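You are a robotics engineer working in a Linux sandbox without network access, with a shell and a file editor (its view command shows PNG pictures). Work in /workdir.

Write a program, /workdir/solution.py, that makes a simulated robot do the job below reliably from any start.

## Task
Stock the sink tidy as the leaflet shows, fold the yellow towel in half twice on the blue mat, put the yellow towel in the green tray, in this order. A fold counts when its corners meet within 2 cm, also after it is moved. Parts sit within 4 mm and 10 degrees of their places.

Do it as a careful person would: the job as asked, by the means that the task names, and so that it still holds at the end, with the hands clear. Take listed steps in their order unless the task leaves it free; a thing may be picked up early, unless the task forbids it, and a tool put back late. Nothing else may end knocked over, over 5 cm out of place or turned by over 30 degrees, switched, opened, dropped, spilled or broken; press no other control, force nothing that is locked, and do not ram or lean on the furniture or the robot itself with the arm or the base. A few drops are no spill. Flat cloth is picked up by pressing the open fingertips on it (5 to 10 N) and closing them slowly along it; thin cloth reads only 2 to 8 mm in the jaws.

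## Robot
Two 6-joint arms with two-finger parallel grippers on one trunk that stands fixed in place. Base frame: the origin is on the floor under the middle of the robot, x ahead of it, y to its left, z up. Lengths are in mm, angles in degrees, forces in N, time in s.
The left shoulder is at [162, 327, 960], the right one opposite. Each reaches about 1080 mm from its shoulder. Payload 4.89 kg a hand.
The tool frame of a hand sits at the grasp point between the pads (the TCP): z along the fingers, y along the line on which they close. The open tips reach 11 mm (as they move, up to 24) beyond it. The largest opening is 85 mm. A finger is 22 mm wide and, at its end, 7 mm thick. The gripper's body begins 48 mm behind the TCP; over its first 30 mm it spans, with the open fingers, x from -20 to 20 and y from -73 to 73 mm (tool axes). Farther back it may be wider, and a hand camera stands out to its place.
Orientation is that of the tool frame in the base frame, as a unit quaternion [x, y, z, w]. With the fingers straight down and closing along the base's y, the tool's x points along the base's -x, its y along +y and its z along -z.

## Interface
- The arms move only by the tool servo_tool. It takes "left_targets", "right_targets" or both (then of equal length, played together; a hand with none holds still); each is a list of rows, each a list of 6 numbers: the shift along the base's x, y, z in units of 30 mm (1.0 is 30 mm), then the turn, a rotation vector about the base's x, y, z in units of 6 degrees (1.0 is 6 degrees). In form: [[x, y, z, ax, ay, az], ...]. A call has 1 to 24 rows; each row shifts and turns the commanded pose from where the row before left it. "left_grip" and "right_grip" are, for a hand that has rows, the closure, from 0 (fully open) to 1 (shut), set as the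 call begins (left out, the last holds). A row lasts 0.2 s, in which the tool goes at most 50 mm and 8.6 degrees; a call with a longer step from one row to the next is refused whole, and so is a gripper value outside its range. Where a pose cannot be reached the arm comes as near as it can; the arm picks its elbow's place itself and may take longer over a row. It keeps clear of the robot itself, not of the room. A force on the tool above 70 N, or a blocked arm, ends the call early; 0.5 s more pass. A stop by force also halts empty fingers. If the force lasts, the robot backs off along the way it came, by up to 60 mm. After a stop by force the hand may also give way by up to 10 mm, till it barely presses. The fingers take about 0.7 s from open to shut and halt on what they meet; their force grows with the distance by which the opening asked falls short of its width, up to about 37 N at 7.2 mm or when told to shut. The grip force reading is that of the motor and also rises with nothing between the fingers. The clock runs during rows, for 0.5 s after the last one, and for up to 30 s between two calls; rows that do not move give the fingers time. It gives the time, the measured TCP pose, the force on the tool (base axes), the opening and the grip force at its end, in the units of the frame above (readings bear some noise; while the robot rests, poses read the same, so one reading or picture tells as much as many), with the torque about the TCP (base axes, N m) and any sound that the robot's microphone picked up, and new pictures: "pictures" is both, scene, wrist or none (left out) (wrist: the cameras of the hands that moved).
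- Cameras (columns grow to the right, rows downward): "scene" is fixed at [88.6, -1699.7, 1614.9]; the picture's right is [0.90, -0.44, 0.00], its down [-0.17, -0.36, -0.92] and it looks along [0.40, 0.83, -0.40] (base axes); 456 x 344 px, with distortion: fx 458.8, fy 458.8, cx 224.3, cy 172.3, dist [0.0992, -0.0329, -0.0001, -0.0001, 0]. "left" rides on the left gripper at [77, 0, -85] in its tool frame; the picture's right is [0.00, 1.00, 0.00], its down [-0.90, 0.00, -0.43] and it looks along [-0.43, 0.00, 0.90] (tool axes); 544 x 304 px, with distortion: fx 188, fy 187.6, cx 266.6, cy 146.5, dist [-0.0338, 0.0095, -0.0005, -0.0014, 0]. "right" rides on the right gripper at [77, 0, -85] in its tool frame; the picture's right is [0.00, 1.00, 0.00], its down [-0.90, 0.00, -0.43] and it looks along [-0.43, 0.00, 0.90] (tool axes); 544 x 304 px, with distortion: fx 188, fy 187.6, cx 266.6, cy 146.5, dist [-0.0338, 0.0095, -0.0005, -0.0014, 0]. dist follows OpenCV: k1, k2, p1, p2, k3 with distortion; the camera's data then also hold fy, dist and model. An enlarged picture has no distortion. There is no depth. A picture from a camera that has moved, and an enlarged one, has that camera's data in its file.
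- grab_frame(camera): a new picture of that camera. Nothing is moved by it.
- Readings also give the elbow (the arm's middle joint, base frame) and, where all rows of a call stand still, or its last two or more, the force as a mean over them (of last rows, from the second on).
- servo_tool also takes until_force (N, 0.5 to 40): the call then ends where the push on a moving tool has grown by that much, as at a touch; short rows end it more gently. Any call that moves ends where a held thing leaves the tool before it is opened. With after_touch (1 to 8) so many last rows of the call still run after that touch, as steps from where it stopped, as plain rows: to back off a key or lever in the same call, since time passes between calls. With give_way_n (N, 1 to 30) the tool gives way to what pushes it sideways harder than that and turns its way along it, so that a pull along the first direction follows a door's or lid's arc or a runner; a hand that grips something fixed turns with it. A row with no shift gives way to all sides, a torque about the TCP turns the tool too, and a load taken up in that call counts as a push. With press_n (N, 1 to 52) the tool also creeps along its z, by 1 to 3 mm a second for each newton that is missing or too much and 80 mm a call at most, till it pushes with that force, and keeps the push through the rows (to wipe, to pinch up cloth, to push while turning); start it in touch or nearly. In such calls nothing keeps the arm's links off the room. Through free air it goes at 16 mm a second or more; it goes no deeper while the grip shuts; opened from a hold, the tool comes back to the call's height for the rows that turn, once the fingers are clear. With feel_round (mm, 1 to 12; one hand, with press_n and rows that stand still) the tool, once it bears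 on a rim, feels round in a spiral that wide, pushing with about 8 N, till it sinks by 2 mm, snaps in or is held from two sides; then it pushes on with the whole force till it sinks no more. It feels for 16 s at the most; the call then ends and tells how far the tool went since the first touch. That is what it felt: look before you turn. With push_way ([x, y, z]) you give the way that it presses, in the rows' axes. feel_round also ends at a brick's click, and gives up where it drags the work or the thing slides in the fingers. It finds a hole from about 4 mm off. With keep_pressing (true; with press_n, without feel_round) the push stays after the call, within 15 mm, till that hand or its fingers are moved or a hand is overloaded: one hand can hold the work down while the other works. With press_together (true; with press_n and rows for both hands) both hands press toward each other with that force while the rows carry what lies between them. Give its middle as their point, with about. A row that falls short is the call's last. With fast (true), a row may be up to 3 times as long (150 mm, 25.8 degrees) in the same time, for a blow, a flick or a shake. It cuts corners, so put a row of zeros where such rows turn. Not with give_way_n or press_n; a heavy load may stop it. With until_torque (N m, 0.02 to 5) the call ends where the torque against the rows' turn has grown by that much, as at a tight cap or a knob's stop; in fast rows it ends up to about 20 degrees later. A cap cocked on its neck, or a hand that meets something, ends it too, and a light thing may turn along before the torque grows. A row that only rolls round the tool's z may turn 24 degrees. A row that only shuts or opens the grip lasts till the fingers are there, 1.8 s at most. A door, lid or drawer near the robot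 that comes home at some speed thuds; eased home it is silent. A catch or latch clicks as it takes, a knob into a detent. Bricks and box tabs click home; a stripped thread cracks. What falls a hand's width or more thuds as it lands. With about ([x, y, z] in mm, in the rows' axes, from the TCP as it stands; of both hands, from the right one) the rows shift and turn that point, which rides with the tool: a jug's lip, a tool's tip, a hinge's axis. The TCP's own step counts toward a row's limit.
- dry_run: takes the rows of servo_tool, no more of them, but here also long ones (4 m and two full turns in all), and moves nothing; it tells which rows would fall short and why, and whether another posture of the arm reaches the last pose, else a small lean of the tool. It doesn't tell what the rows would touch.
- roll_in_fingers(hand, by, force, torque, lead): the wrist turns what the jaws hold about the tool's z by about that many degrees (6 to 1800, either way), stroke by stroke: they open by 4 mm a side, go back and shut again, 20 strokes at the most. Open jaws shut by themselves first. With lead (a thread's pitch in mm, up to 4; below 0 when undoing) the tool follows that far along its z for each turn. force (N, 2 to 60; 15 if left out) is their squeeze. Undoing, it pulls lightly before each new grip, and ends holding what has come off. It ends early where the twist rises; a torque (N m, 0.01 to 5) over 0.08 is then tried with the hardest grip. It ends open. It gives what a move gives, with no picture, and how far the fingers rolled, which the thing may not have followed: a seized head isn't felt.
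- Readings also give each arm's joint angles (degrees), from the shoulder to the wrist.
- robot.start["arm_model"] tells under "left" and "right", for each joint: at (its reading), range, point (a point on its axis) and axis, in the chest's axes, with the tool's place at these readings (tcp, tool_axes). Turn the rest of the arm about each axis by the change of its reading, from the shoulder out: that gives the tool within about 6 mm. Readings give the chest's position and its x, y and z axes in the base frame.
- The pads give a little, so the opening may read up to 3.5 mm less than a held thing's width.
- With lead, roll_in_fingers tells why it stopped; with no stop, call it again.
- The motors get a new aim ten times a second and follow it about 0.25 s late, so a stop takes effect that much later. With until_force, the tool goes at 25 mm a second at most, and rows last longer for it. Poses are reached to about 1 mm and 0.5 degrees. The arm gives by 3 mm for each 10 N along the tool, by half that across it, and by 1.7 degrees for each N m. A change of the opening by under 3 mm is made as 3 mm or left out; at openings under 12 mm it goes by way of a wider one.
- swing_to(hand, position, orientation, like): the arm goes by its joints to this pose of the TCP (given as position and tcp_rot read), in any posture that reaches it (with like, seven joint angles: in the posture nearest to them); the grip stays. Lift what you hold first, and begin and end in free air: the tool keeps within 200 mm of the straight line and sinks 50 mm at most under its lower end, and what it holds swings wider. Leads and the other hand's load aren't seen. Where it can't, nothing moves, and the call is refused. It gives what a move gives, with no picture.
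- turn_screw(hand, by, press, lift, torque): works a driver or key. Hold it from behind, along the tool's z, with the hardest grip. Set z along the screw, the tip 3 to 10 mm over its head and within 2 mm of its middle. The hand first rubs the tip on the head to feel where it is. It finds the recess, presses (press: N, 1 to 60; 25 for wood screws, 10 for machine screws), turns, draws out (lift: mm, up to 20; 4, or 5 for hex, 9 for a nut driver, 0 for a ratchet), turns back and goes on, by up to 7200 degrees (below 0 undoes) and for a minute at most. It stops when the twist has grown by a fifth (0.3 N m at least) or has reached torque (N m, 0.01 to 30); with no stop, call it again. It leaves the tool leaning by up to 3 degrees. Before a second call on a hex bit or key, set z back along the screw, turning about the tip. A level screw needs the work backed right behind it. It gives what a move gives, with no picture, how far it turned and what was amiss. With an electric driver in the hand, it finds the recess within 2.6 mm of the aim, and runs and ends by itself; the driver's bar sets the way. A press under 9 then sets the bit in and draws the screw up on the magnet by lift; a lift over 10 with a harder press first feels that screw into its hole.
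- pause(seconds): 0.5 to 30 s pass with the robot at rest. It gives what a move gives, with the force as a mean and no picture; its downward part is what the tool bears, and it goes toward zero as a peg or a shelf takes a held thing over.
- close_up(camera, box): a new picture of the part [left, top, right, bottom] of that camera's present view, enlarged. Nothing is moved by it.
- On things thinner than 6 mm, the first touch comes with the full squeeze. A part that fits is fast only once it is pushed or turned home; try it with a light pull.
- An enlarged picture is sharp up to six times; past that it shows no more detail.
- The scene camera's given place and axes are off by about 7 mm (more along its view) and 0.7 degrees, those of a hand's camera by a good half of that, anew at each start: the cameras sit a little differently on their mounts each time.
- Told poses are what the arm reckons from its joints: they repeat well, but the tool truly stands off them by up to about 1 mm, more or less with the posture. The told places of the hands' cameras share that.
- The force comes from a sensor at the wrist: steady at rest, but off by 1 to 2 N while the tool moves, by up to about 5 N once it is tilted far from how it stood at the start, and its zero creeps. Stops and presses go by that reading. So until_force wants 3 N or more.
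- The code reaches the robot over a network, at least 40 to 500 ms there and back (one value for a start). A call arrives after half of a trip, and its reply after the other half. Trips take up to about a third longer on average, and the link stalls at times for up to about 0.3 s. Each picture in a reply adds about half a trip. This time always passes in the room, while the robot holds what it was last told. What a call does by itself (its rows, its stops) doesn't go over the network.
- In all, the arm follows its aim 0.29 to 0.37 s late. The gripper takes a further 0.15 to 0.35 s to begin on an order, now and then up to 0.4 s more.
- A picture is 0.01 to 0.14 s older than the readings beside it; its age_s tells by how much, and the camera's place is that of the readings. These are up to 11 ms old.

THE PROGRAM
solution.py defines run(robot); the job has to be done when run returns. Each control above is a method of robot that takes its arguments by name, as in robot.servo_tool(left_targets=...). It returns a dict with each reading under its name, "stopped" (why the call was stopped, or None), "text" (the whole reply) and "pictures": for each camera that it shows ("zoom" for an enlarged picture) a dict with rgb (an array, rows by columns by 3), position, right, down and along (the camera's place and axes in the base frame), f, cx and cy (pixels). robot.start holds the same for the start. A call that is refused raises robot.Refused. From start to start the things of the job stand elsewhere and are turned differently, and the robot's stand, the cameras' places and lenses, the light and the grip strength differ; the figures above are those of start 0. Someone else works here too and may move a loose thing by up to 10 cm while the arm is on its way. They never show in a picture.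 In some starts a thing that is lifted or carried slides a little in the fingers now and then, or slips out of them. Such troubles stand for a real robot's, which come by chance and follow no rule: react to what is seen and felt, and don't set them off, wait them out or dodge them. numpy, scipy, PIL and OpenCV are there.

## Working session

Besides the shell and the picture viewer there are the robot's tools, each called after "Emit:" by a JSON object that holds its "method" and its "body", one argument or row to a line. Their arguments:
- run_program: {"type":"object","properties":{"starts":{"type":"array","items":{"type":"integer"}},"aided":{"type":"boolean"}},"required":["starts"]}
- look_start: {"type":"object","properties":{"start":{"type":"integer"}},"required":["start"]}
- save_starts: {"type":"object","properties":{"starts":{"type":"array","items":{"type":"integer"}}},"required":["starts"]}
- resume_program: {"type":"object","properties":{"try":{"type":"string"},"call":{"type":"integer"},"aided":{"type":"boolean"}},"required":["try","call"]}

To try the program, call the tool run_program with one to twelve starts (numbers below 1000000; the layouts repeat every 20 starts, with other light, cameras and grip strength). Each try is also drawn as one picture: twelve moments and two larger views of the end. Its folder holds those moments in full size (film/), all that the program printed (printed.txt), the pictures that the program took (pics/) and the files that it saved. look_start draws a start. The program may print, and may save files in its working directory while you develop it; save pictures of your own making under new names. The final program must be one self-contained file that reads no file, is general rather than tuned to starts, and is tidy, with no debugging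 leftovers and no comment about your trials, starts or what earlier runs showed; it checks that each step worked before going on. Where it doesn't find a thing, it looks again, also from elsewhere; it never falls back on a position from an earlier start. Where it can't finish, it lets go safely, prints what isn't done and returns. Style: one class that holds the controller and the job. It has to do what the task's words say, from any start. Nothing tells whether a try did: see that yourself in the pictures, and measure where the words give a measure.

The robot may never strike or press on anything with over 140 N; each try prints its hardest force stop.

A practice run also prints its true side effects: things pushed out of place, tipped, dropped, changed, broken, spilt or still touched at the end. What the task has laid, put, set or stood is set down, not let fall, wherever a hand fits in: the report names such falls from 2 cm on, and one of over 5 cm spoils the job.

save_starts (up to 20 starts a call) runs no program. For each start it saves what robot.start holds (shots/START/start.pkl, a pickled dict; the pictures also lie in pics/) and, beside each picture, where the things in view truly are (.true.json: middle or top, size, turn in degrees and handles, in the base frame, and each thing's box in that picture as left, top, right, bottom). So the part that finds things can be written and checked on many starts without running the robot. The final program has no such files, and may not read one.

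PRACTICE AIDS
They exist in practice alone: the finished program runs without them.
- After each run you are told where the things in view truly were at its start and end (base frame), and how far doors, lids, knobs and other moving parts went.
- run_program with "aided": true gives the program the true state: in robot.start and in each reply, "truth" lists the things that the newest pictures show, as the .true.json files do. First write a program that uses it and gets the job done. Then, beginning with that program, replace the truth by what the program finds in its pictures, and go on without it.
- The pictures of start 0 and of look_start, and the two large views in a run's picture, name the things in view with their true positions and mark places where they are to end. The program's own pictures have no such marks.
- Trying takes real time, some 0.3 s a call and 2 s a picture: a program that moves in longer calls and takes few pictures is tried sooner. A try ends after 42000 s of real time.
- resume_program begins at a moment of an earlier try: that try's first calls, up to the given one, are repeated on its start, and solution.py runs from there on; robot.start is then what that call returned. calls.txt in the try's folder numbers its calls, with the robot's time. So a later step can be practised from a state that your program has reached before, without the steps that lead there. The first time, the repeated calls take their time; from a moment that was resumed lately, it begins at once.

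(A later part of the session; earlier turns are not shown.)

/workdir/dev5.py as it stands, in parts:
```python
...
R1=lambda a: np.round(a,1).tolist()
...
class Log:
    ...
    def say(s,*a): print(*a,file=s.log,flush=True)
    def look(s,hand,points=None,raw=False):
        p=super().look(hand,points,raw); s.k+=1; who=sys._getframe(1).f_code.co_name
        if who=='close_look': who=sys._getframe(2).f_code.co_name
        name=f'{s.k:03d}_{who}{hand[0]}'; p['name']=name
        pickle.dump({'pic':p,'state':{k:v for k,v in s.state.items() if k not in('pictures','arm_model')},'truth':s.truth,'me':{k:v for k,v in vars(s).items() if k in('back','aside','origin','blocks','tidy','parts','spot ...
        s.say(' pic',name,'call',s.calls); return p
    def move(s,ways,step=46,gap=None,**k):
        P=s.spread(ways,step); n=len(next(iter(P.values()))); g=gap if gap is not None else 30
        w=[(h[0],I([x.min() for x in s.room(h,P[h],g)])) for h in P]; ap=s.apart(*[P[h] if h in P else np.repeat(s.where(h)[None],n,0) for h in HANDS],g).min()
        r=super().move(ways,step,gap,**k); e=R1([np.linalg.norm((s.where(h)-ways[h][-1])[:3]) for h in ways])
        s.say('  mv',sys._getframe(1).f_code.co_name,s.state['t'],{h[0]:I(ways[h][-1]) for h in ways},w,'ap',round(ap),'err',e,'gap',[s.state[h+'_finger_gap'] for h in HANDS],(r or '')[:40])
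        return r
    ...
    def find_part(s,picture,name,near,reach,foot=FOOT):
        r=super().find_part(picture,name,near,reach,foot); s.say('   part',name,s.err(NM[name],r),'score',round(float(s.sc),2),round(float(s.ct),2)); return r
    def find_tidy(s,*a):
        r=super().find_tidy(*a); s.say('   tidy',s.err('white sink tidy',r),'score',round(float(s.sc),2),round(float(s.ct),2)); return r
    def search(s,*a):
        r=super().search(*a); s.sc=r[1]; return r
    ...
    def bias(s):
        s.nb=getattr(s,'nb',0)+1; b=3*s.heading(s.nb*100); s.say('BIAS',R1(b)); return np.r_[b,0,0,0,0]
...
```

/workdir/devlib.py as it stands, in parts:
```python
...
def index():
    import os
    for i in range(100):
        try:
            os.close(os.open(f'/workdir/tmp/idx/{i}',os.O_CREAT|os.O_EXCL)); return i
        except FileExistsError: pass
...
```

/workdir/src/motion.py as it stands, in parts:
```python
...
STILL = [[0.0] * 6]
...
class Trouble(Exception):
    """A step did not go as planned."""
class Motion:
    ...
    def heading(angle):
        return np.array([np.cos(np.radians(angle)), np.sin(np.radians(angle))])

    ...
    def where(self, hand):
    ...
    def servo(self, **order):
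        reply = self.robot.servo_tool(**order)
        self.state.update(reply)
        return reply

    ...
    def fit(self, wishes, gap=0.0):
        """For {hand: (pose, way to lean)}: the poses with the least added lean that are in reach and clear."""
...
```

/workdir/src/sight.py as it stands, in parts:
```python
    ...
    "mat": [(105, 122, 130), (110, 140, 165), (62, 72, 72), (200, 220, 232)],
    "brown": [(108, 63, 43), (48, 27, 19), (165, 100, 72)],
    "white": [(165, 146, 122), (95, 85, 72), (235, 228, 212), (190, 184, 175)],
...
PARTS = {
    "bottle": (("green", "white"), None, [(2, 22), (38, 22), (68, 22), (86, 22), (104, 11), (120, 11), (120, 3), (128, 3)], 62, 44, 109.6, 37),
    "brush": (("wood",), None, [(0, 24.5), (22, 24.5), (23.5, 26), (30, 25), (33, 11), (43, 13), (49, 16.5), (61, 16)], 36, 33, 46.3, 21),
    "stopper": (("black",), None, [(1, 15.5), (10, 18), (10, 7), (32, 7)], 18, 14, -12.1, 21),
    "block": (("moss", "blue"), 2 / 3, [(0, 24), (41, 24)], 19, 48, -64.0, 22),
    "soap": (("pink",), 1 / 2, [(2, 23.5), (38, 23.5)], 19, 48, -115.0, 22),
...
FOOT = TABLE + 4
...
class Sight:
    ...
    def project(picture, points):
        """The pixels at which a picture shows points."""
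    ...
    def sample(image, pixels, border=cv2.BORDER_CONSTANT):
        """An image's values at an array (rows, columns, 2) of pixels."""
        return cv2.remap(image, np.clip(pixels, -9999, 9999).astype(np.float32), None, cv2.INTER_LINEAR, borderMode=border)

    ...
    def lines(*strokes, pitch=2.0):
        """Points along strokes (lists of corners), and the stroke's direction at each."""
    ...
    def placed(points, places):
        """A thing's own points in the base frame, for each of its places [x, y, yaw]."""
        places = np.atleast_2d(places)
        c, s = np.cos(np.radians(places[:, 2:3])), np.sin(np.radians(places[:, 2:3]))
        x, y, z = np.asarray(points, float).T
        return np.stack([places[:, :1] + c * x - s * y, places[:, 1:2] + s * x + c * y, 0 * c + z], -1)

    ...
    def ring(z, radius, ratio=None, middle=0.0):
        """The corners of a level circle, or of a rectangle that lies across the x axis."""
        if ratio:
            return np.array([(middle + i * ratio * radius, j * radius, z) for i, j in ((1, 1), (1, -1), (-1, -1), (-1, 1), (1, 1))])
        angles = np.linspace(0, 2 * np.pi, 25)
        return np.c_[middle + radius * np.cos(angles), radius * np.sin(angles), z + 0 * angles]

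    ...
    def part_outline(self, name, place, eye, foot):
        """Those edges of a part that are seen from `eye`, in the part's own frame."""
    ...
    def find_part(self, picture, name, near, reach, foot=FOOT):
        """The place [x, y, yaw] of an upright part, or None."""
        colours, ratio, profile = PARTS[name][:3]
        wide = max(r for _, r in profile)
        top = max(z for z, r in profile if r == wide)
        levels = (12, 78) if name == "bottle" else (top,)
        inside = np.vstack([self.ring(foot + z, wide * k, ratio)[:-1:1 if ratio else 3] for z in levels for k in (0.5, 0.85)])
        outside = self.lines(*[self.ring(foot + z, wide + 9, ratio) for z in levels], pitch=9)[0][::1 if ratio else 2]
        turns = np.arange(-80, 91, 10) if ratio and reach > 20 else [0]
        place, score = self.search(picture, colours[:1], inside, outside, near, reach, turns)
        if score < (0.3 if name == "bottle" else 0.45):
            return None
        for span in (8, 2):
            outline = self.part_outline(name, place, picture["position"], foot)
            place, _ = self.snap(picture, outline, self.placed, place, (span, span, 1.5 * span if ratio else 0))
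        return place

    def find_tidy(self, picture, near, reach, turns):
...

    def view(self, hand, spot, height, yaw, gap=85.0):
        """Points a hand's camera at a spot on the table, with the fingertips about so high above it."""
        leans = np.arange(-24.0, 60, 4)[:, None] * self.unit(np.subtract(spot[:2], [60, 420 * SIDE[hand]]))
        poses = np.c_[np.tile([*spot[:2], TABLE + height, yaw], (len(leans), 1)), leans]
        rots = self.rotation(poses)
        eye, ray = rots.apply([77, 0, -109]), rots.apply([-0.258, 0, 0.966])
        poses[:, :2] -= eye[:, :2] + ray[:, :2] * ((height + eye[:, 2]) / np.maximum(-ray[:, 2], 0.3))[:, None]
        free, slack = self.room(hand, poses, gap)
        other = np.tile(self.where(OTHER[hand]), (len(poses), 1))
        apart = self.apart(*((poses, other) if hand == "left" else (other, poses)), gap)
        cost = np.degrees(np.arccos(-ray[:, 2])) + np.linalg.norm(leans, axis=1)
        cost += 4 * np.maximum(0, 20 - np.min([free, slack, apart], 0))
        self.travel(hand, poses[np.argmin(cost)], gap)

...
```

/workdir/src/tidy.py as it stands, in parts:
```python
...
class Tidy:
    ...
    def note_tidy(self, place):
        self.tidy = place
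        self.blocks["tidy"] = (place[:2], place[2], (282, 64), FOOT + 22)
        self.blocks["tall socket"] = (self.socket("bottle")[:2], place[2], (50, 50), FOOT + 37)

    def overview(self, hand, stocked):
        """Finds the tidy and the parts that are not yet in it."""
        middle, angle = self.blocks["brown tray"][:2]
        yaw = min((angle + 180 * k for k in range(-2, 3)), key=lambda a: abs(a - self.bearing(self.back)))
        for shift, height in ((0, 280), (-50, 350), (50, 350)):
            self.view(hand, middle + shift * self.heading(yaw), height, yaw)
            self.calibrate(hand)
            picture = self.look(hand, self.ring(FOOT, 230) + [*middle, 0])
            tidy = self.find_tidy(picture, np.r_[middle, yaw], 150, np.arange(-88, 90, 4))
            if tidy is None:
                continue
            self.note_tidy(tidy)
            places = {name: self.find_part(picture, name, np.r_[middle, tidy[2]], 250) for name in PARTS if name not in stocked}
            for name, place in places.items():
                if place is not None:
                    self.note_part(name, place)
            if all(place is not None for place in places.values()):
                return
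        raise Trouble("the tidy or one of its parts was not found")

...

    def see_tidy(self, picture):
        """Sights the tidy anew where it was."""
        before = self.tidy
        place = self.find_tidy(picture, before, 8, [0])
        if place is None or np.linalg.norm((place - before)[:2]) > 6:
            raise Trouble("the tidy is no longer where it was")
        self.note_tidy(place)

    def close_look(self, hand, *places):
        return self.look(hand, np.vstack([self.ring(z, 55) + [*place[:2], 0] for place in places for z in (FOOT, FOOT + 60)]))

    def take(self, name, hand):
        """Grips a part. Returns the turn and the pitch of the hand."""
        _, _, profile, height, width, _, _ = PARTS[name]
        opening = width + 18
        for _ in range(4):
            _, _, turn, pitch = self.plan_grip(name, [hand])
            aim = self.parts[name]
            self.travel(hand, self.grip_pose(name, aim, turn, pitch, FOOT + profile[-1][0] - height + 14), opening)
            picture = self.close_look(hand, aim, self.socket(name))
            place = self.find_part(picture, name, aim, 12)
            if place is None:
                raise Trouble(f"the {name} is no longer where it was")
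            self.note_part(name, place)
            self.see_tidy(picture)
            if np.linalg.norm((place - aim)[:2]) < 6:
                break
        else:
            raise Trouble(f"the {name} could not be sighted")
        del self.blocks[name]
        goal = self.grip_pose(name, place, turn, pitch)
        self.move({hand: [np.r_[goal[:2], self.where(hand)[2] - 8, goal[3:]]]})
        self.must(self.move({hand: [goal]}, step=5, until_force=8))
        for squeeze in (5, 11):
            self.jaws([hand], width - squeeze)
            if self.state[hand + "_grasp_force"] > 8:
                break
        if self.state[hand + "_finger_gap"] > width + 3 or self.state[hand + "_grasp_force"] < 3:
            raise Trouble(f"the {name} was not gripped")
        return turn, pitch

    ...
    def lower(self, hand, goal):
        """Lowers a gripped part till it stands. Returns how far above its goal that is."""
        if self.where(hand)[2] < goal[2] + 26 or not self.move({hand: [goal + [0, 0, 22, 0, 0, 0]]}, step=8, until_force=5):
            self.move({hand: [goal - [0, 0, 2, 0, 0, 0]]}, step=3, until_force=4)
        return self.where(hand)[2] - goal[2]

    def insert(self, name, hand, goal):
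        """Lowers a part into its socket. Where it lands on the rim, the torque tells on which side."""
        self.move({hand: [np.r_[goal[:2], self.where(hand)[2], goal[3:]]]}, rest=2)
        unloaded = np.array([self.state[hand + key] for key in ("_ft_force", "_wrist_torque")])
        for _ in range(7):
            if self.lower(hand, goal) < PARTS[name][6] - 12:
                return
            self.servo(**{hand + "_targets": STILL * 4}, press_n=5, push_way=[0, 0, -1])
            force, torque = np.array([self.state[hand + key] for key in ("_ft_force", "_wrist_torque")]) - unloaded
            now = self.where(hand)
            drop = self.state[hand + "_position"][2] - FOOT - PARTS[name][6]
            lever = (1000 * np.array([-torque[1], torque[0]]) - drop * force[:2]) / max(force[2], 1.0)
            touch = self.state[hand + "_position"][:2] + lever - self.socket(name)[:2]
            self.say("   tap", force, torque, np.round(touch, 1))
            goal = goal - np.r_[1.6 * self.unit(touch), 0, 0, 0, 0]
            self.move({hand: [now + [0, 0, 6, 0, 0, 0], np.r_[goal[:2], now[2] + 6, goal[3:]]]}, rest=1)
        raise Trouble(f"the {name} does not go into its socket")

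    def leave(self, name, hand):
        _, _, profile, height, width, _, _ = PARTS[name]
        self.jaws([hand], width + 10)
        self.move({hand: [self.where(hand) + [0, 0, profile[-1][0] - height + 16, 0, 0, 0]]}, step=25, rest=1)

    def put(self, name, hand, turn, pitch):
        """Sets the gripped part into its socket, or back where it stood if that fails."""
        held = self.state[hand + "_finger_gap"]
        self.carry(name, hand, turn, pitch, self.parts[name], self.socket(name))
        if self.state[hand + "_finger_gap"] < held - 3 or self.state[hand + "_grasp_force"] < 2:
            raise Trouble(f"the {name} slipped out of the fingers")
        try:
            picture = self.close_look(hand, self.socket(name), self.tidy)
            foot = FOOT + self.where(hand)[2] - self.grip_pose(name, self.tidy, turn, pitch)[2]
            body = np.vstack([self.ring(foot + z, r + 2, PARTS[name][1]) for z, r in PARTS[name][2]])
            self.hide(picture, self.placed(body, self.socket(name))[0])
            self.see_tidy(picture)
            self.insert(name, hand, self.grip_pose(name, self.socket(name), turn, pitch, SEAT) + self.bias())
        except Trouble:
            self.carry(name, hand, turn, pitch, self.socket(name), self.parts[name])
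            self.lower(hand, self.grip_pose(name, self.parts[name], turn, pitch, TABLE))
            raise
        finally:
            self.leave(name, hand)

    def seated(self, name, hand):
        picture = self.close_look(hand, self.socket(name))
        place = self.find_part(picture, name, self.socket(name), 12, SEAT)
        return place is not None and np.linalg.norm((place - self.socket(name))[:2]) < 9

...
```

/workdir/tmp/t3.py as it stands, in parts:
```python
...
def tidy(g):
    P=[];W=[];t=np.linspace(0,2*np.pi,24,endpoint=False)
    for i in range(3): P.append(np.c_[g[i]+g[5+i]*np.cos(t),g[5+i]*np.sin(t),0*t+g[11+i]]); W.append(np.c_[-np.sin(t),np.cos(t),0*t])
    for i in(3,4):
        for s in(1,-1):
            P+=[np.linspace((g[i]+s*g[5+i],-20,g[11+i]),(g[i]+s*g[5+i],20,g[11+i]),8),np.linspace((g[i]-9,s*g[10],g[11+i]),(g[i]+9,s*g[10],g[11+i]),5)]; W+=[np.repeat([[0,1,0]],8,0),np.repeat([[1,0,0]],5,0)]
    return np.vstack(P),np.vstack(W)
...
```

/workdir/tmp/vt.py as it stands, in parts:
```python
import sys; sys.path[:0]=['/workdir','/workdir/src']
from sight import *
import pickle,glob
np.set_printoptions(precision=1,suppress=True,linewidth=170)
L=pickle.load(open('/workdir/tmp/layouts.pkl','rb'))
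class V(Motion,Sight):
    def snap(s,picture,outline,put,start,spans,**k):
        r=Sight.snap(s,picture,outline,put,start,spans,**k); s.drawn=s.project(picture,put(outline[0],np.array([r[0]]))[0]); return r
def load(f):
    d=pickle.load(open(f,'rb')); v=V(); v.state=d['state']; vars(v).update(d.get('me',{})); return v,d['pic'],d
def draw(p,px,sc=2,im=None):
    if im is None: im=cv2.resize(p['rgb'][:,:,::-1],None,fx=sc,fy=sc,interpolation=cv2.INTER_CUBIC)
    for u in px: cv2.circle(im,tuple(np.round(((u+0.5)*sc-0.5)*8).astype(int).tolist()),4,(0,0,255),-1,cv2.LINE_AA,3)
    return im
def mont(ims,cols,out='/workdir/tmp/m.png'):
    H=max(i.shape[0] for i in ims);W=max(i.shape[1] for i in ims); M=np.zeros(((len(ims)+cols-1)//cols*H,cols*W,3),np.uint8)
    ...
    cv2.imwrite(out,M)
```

View /workdir/tmp/m.png

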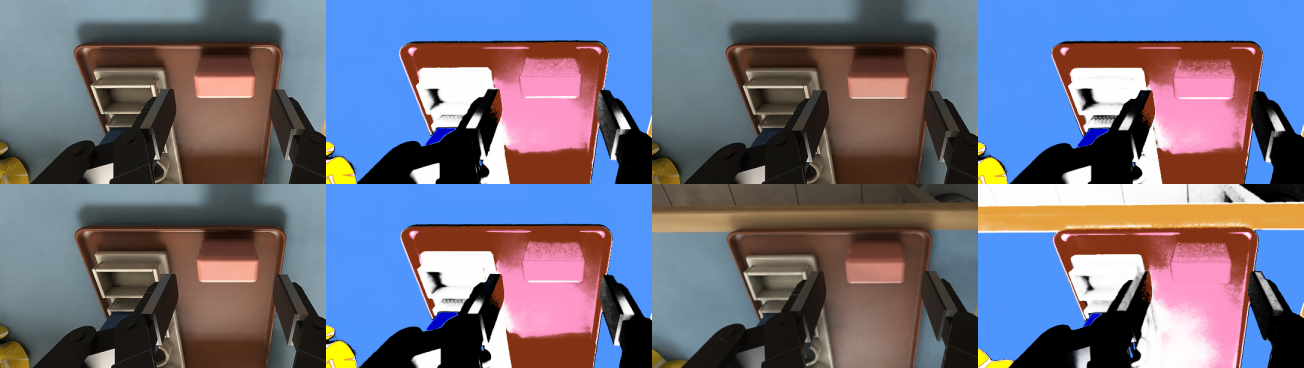

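```bash
cd /workdir && python3 - <<'E'
s=open('src/sight.py').read()
s=s.replace('"brown": [(108, 63, 43), (48, 27, 19), (165, 100, 72)],','"brown": [(108, 63, 43), (48, 27, 19), (165, 100, 72), (130, 92, 80)],')
s=s.replace('''        if score < (0.3 if name == "bottle" else 0.45):
            return None
        for span in (8, 2):
            outline = self.part_outline(name, place, picture["position"], foot)
            place, _ = self.snap(picture, outline, self.placed, place, (span, span, 1.5 * span if ratio else 0))
        return place
''','''        for span in (8, 2):
            outline = self.part_outline(name, place, picture["position"], foot)
            place, contrast = self.snap(picture, outline, self.placed, place, (span, span, 1.5 * span if ratio else 0))
        return place if score + contrast > (0.5 if name == "bottle" else 0.7) else None
''')
old=s[s.index("    def find_tidy("):s.index("    def view(")]
s=s.replace(old,'''    def tidy_outline(self):
        strokes = [self.ring(FOOT + 5, 34, 141 / 34)]
        for _, ratio, profile, _, _, middle, rim in PARTS.values():
            wide = max(r for _, r in profile)
            for extra in (1.6, 4.1):
                strokes.append(self.ring(FOOT + rim, wide + extra, ratio and (wide * ratio + extra) / (wide + extra), middle))
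        return self.lines(*strokes, pitch=3)

    def find_tidy(self, picture, near):
        """The place [x, y, yaw] of the tidy, with its x towards the bottle's socket, or None."""
        inside = np.array([(x, y, FOOT + 5) for x in np.linspace(-132, 132, 12) for y in (-28, 28)])
        outside = self.lines(self.ring(FOOT + 5, 42, 3.55), pitch=24)[0]
        place, score = self.search(picture, ("white",), inside, outside, near, 150, np.arange(-88, 90, 4), 0.8)
        outline = self.tidy_outline()
        along, across, turn = (a.reshape(-1, 1) for a in np.meshgrid(np.arange(-110, 111, 2), np.arange(-6, 7, 2), [-1.5, 0, 1.5]))
        shifts = np.c_[along * self.heading(place[2]) + across * self.heading(place[2] + 90), turn]
        fits = []
        for flip in (0, 180):
            tries = place + shifts + [0, 0, flip]
            rough = tries[np.argmax(self.contrast(picture, outline, self.placed, tries, 1.2))]
            fits.append(self.snap(picture, outline, self.placed, rough, (3, 3, 1.5)))
        place, contrast = max(fits, key=lambda fit: fit[1])
        return place if score > 0.3 and contrast > 0.15 else None

''')
s=s.replace('''(23.5, 26), (30, 25), (33, 11), (43, 13), (49, 16.5), (61, 16)], 36, 33,''','''(23.5, 26), (30, 25), (33, 11), (43, 13), (49, 16.5), (61, 16)], 20, 52,''')
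open('src/sight.py','w').write(s)

s=open('src/tidy.py').read()
s=s.replace("self.find_tidy(picture, np.r_[middle, yaw], 150, np.arange(-88, 90, 4))","self.find_tidy(picture, np.r_[middle, yaw])")
old=s[s.index("    def see_tidy("):s.index("    def close_look(")]
s=s.replace(old,'''    def see_socket(self, name, picture):
        """Sights the tidy anew, from close above a socket."""
        socket = self.socket(name)
        points, ways = self.tidy_outline()
        points = points - [PARTS[name][5], 0, 0]
        seen = self.sample(picture["clear"], self.project(picture, self.placed(points, socket)))[0] > 0.5
        place, contrast = self.snap(picture, (points[seen], ways[seen]), self.placed, socket, (4, 4, 0.4))
        if contrast < 0.15 or np.linalg.norm((place - socket)[:2]) > 6.5:
            raise Trouble("the tidy is no longer where it was")
        self.note_tidy(np.r_[place[:2] - PARTS[name][5] * self.heading(place[2]), place[2]])

''')
s=s.replace('''            picture = self.close_look(hand, aim, self.socket(name))
            place = self.find_part(picture, name, aim, 12)
''','''            place = self.find_part(self.close_look(hand, aim), name, aim, 12)
''').replace("            self.see_tidy(picture)\n            if np","            if np").replace("self.see_tidy(picture)","self.see_socket(name, picture)")
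s=s.replace("for squeeze in (5, 11)","for squeeze in (5, 9)")
s=s.replace("self.close_look(hand, self.socket(name), self.tidy)","self.close_look(hand, self.socket(name))")
s=s.replace('''    def close_look(self, hand, *places):
        return self.look(hand, np.vstack([self.ring(z, 55) + [*place[:2], 0] for place in places for z in (FOOT, FOOT + 60)]))''','''    def close_look(self, hand, place):
        return self.look(hand, np.vstack([self.ring(z, 65) + [*place[:2], 0] for z in (FOOT, FOOT + 60)]))''')
old=s[s.index("    def insert("):s.index("    def leave(")]
s=s.replace(old,'''    def insert(self, name, hand, goal):
        """Lowers a part into its socket, and feels for the way in where it lands on the rim."""
        rim = PARTS[name][6] - 12
        self.move({hand: [np.r_[goal[:2], self.where(hand)[2], goal[3:]]]})
        if self.lower(hand, goal) > rim:
            self.servo(**{hand + "_targets": STILL * 3}, press_n=8, feel_round=5, push_way=[0, 0, -1])
            if self.where(hand)[2] - goal[2] > rim:
                raise Trouble(f"the {name} does not go into its socket")

''')
s=s.replace("if self.where(hand)[2] < goal[2] + 26 or not self.move","if not self.move").replace(" + self.bias()","")
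open('src/tidy.py','w').write(s)
s=open('dev5.py').read()
s=s.replace("""    def search(s,""","""    def see_socket(s,name,picture):
        try: super().see_socket(name,picture)
        finally:
            t=s.T.get('white sink tidy'); a=s.heading(t['yaw']+90); d=s.socket(name)[:2]-t['centre'][:2]
            s.say('   socket',name,R1([d@a-PARTS[name][5],d@[-a[1],a[0]],(s.tidy[2]-t['yaw'])%180-90]),round(float(s.ct),2))
    def search(s,""")
open('dev5.py','w').write(s)
E
cat > tmp/t9.py <<'E'
from vt import *
from tidy import *
class W(V,Tidy):
    def search(s,*a): r=V.search(s,*a); s.sc=round(float(r[1]),2); return r
    def snap(s,*a): r=V.snap(s,*a); s.ct=round(float(r[1]),2); return r
NM=dict(zip(PARTS,('small dish soap bottle','wooden palm brush','black sink stopper','blue scouring block','pink soap bar')))
for f in sorted(glob.glob('/workdir/runs/027_start12*/*_put*.pkl')):
    v,p,d=load(f); v.__class__=W; t=[x for x in d['truth'] if x['name']=='white sink tidy'][0]
    tcp=np.array(v.state[p['hand']+'_position']); t0=np.r_[t['centre'][:2],t['yaw']+90]; out=[]
    for off in ([0,0,0],[3,-2,0.3],[-4,3,-.3],[30,5,0],[-52,0,0],[10,-12,0]):
        v.tidy=t0+off; name=min(PARTS,key=lambda n:np.linalg.norm(v.socket(n)[:2]-off[:2]-tcp[:2]))
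        try: v.see_socket(name,p); out.append(((v.tidy-t0).round(1).tolist(),v.ct))
        except Trouble: out.append(v.ct)
    print(f[-20:-4],name,out)
E
cd tmp; python3 t9.py
```

```text
tart121/010_putl bottle [([0.1, 0.2, -0.2], 0.42), ([0.1, 0.2, -0.3], 0.41), ([0.2, 0.4, -0.4], 0.43), ([31.6, -0.7, 0.0], 0.18), 0.29, ([9.9, -9.8, -0.6], 0.16)]
tart121/013_putl brush [([-0.2, -0.0, -0.4], 0.37), ([-0.2, 0.1, 0.1], 0.35), ([-0.2, 0.0, -0.3], 0.36), 0.19, ([-51.2, 1.2, -0.2], 0.27), 0.13]
tart121/017_putl brush [([-0.5, 0.1, -0.2], 0.38), ([-0.6, 0.2, -0.2], 0.38), ([-0.5, 0.1, -0.2], 0.36), 0.19, ([-50.6, 1.2, -0.3], 0.27), 0.13]
tart121/021_putl brush [([-0.6, -0.3, -0.2], 0.39), ([-0.6, -0.4, -0.4], 0.39), ([-0.6, -0.4, -0.4], 0.37), 0.19, ([-48.0, 0.7, -0.3], 0.27), 0.14]
tart121/024_putl stopper [([-0.1, -0.2, 0.1], 0.47), ([0.1, -0.2, -0.0], 0.46), ([-0.3, -0.3, -0.1], 0.45), 0.09, ([-51.0, 0.6, 0.1], 0.31), 0.14]
tart121/030_putl block [([-0.2, -0.5, -0.1], 0.35), ([-0.2, 0.0, 0.2], 0.33), ([-0.2, -0.9, -0.5], 0.34), ([29.2, -1.4, -0.2], 0.18), ([-55.2, 0.6, -0.2], 0.29), 0.08]
tart123/010_putr bottle [([1.2, -3.6, -0.1], 0.4), ([1.2, -3.6, -0.1], 0.41), 0.4, 0.03, -0.0, ([10.7, -8.8, 0.1], 0.16)]
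tart123/013_putr brush [([0.1, -3.1, -0.2], 0.31), ([0.1, -3.1, -0.3], 0.31), ([0.1, 0.3, -0.3], 0.3), -0.02, -0.01, 0.12]
tart123/017_putr brush [([0.2, -2.7, -0.1], 0.3), ([0.4, -2.7, -0.4], 0.31), ([0.3, 0.3, -0.2], 0.3), -0.01, -0.01, 0.12]
tart123/020_putr stopper [([0.3, -3.3, -0.0], 0.36), ([0.6, -3.3, -0.4], 0.38), 0.34, -0.05, -0.03, 0.14]
tart123/024_putr stopper [([1.3, -2.9, -0.6], 0.37), ([0.6, -2.9, 0.2], 0.36), ([0.7, -0.2, 0.2], 0.31), -0.03, -0.04, 0.15]
tart123/027_putr block [([0.2, -3.3, 0.0], 0.24), ([0.4, -3.3, -0.1], 0.26), 0.22, -0.04, -0.02, 0.12]
```

```bash
cd /workdir/tmp && cat > t10.py <<'E'
from vt import *
from tidy import *
class W(V,Tidy): pass
ims=[]
for f in ['/workdir/runs/027_start123/013_putr.pkl','/workdir/runs/027_start121/010_putl.pkl']:
    v,p,d=load(f); v.__class__=W; tcp=np.array(v.state[p['hand']+'_position']); name=min(PARTS,key=lambda n:np.linalg.norm(v.socket(n)[:2]-tcp[:2]))
    v.see_socket(name,p); im=draw(p,v.drawn,3); ims.append(im[:700,450:1150])
mont(ims,2)
E
python3 t10.py
```

```text
(no output)
```

View /workdir/tmp/m.png

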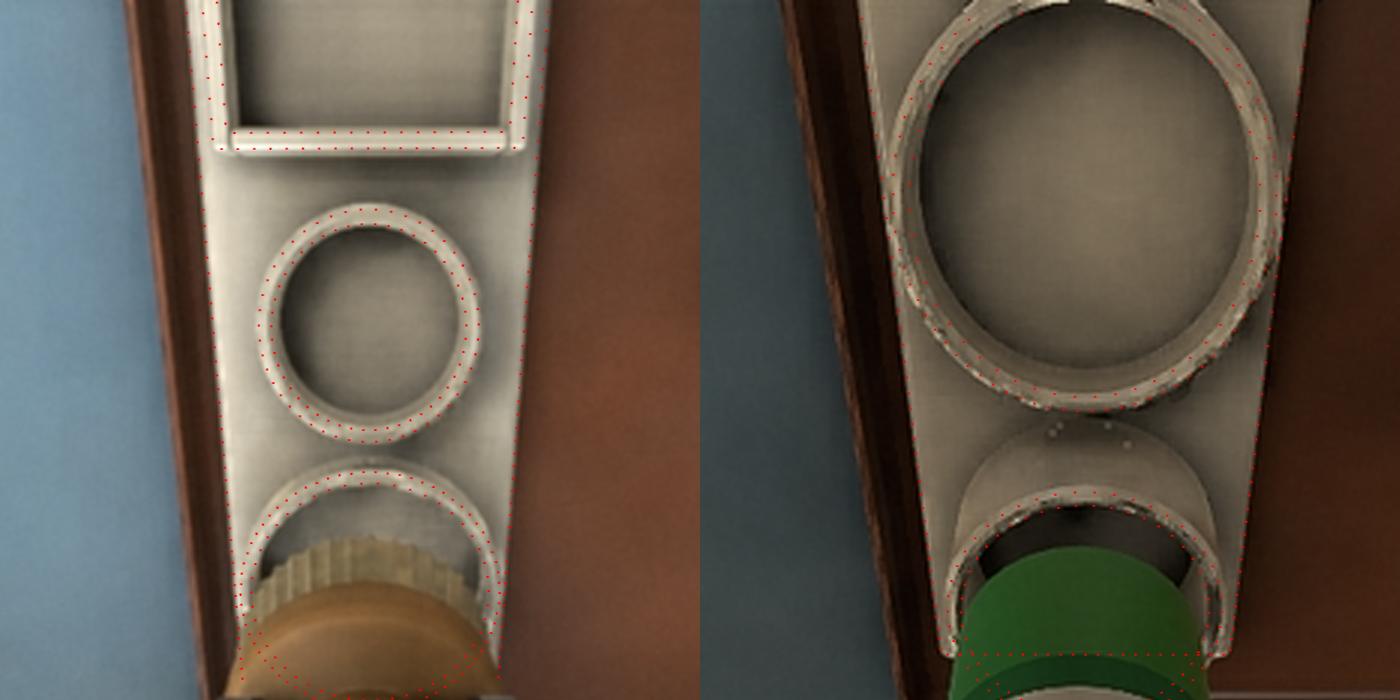

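```bash
cd /workdir/tmp && cat > t11.py <<'E'
from vt import *
from tidy import *
class W(V,Tidy):
    def snap(s,*a): r=V.snap(s,*a); s.ct=float(r[1]); return r
    def tidy_outline(self):
        strokes = [self.ring(FOOT + 5, 34, 141 / 34)]
        for _, ratio, profile, _, _, middle, rim in PARTS.values():
            wide = max(r for _, r in profile)
            for extra in self.ex[bool(ratio)]:
                strokes.append(self.ring(FOOT + rim+self.dz, wide + extra, ratio and (wide * ratio + extra) / (wide + extra), middle))
        return self.lines(*strokes, pitch=3)
D=[load(f) for f in sorted(glob.glob('/workdir/runs/027_start12*/*_put*.pkl'))[::2]]
def ev(ex,dz):
    o=[]
    for v,p,d in D:
        v.__class__=W; v.ex=ex; v.dz=dz; tcp=np.array(v.state[p['hand']+'_position']); name=min(PARTS,key=lambda n:np.linalg.norm(v.socket(n)[:2]-tcp[:2]))
        t=v.tidy.copy()
        try: v.see_socket(name,p)
        except Trouble: pass
        v.tidy=t; o.append(v.ct)
    return np.mean(o)
x=np.array([1.6,4.1,1.6,4.1,0]); f=lambda x:ev([x[:2],x[2:4]],x[4]); best=f(x); print(best)
for it in range(2):
  for k in range(5):
    for sg in (0.3,-0.3):
        while True:
            y=x.copy(); y[k]+=sg*(2 if k==4 else 1); s=f(y)
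            if s<=best: break
            x,best=y,s
  print(x,best)
E
python3 t11.py
```

```text
0.39453133443991345
[1.3 5.  1.3 4.4 0. ] 0.4269514282544454
[ 1.3  5.   1.6  4.4 -0.6] 0.4282908687988917
```

```bash
cd /workdir && sed -i 's/for extra in (1.6, 4.1):/for extra in (1.4, 4.7):/' src/sight.py && sed -i 's/if contrast < 0.15 or np/if contrast < 0.17 or np/' src/tidy.py && cd tmp && python3 t9.py | cut -c1-150; cat > /workdir/tmp/sum.sh <<'E'
#!/bin/bash
# summary of tidy logs
for d in /workdir/runs/$1_start*; do echo "== $d $(grep -c SEATED.*True $d/log.txt) seated; feel $(grep -c 'first touch' $d/log.txt); left $(grep -c 'held thing' $d/log.txt); $(grep SEATED $d/log.txt | tail -1 | sed 's/.* t //')"; cat $d/printed.txt | grep -v "^ \|Traceback" | head -8; done
E
chmod +x /workdir/tmp/sum.sh
```

```text
tart121/010_putl bottle [([-0.3, 0.3, -0.3], 0.45), ([-0.4, 0.3, -0.3], 0.44), ([-0.4, 0.4, -0.4], 0.45), ([30.4, -0.6, 0.0], 0.19), 0.29, 0.17]
tart121/013_putl brush [([-0.3, 0.1, -0.2], 0.39), ([-0.3, 0.1, -0.2], 0.39), ([-0.3, 0.1, -0.2], 0.38), 0.2, ([-50.2, 1.1, -0.2], 0.28), 0.13]
tart121/017_putl brush [([-0.7, 0.2, -0.2], 0.41), ([-0.7, 0.1, -0.2], 0.4), ([-0.8, 0.1, -0.1], 0.39), 0.2, ([-51.0, 1.2, -0.3], 0.29), 0.13]
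tart121/021_putl brush [([-0.7, -0.3, -0.2], 0.41), ([-0.6, -0.4, -0.3], 0.41), ([-0.6, -0.3, -0.4], 0.4), 0.19, ([-50.5, 0.7, -0.3], 0.29), 0.14]
tart121/024_putl stopper [([-0.6, -0.2, 0.0], 0.5), ([-0.6, -0.1, 0.1], 0.48), ([-0.5, -0.4, -0.3], 0.48), 0.19, ([-50.7, 0.5, 0.2], 0.33), ([11.8, -1
tart121/030_putl block [([-0.3, -0.3, -0.0], 0.33), ([-0.3, -0.1, 0.1], 0.32), ([-0.3, -0.8, -0.3], 0.32), 0.16, ([-52.7, 0.5, -0.1], 0.27), 0.08]
tart123/010_putr bottle [([1.1, -3.6, -0.2], 0.43), ([1.2, -3.5, -0.1], 0.43), ([1.0, 0.5, -0.2], 0.35), 0.02, -0.0, 0.17]
tart123/013_putr brush [([0.1, -3.2, -0.2], 0.34), ([0.1, -3.2, -0.3], 0.34), ([0.1, 0.6, -0.3], 0.3), -0.02, -0.02, 0.12]
tart123/017_putr brush [([0.4, -2.8, -0.2], 0.34), ([0.4, -2.9, -0.3], 0.34), ([0.4, 0.8, -0.3], 0.29), -0.01, -0.02, 0.11]
tart123/020_putr stopper [([0.2, -3.8, 0.0], 0.38), ([0.5, -3.7, -0.3], 0.39), ([0.2, -0.5, 0.1], 0.3), -0.03, -0.04, 0.14]
tart123/024_putr stopper [([1.2, -3.3, -0.5], 0.39), ([0.8, -3.3, 0.3], 0.38), ([0.6, -0.1, 0.3], 0.3), -0.03, -0.04, 0.15]
tart123/027_putr block [([0.2, -3.4, 0.0], 0.25), ([0.7, -3.4, -0.3], 0.27), ([0.7, -0.4, -0.3], 0.18), -0.05, -0.03, 0.12]
```

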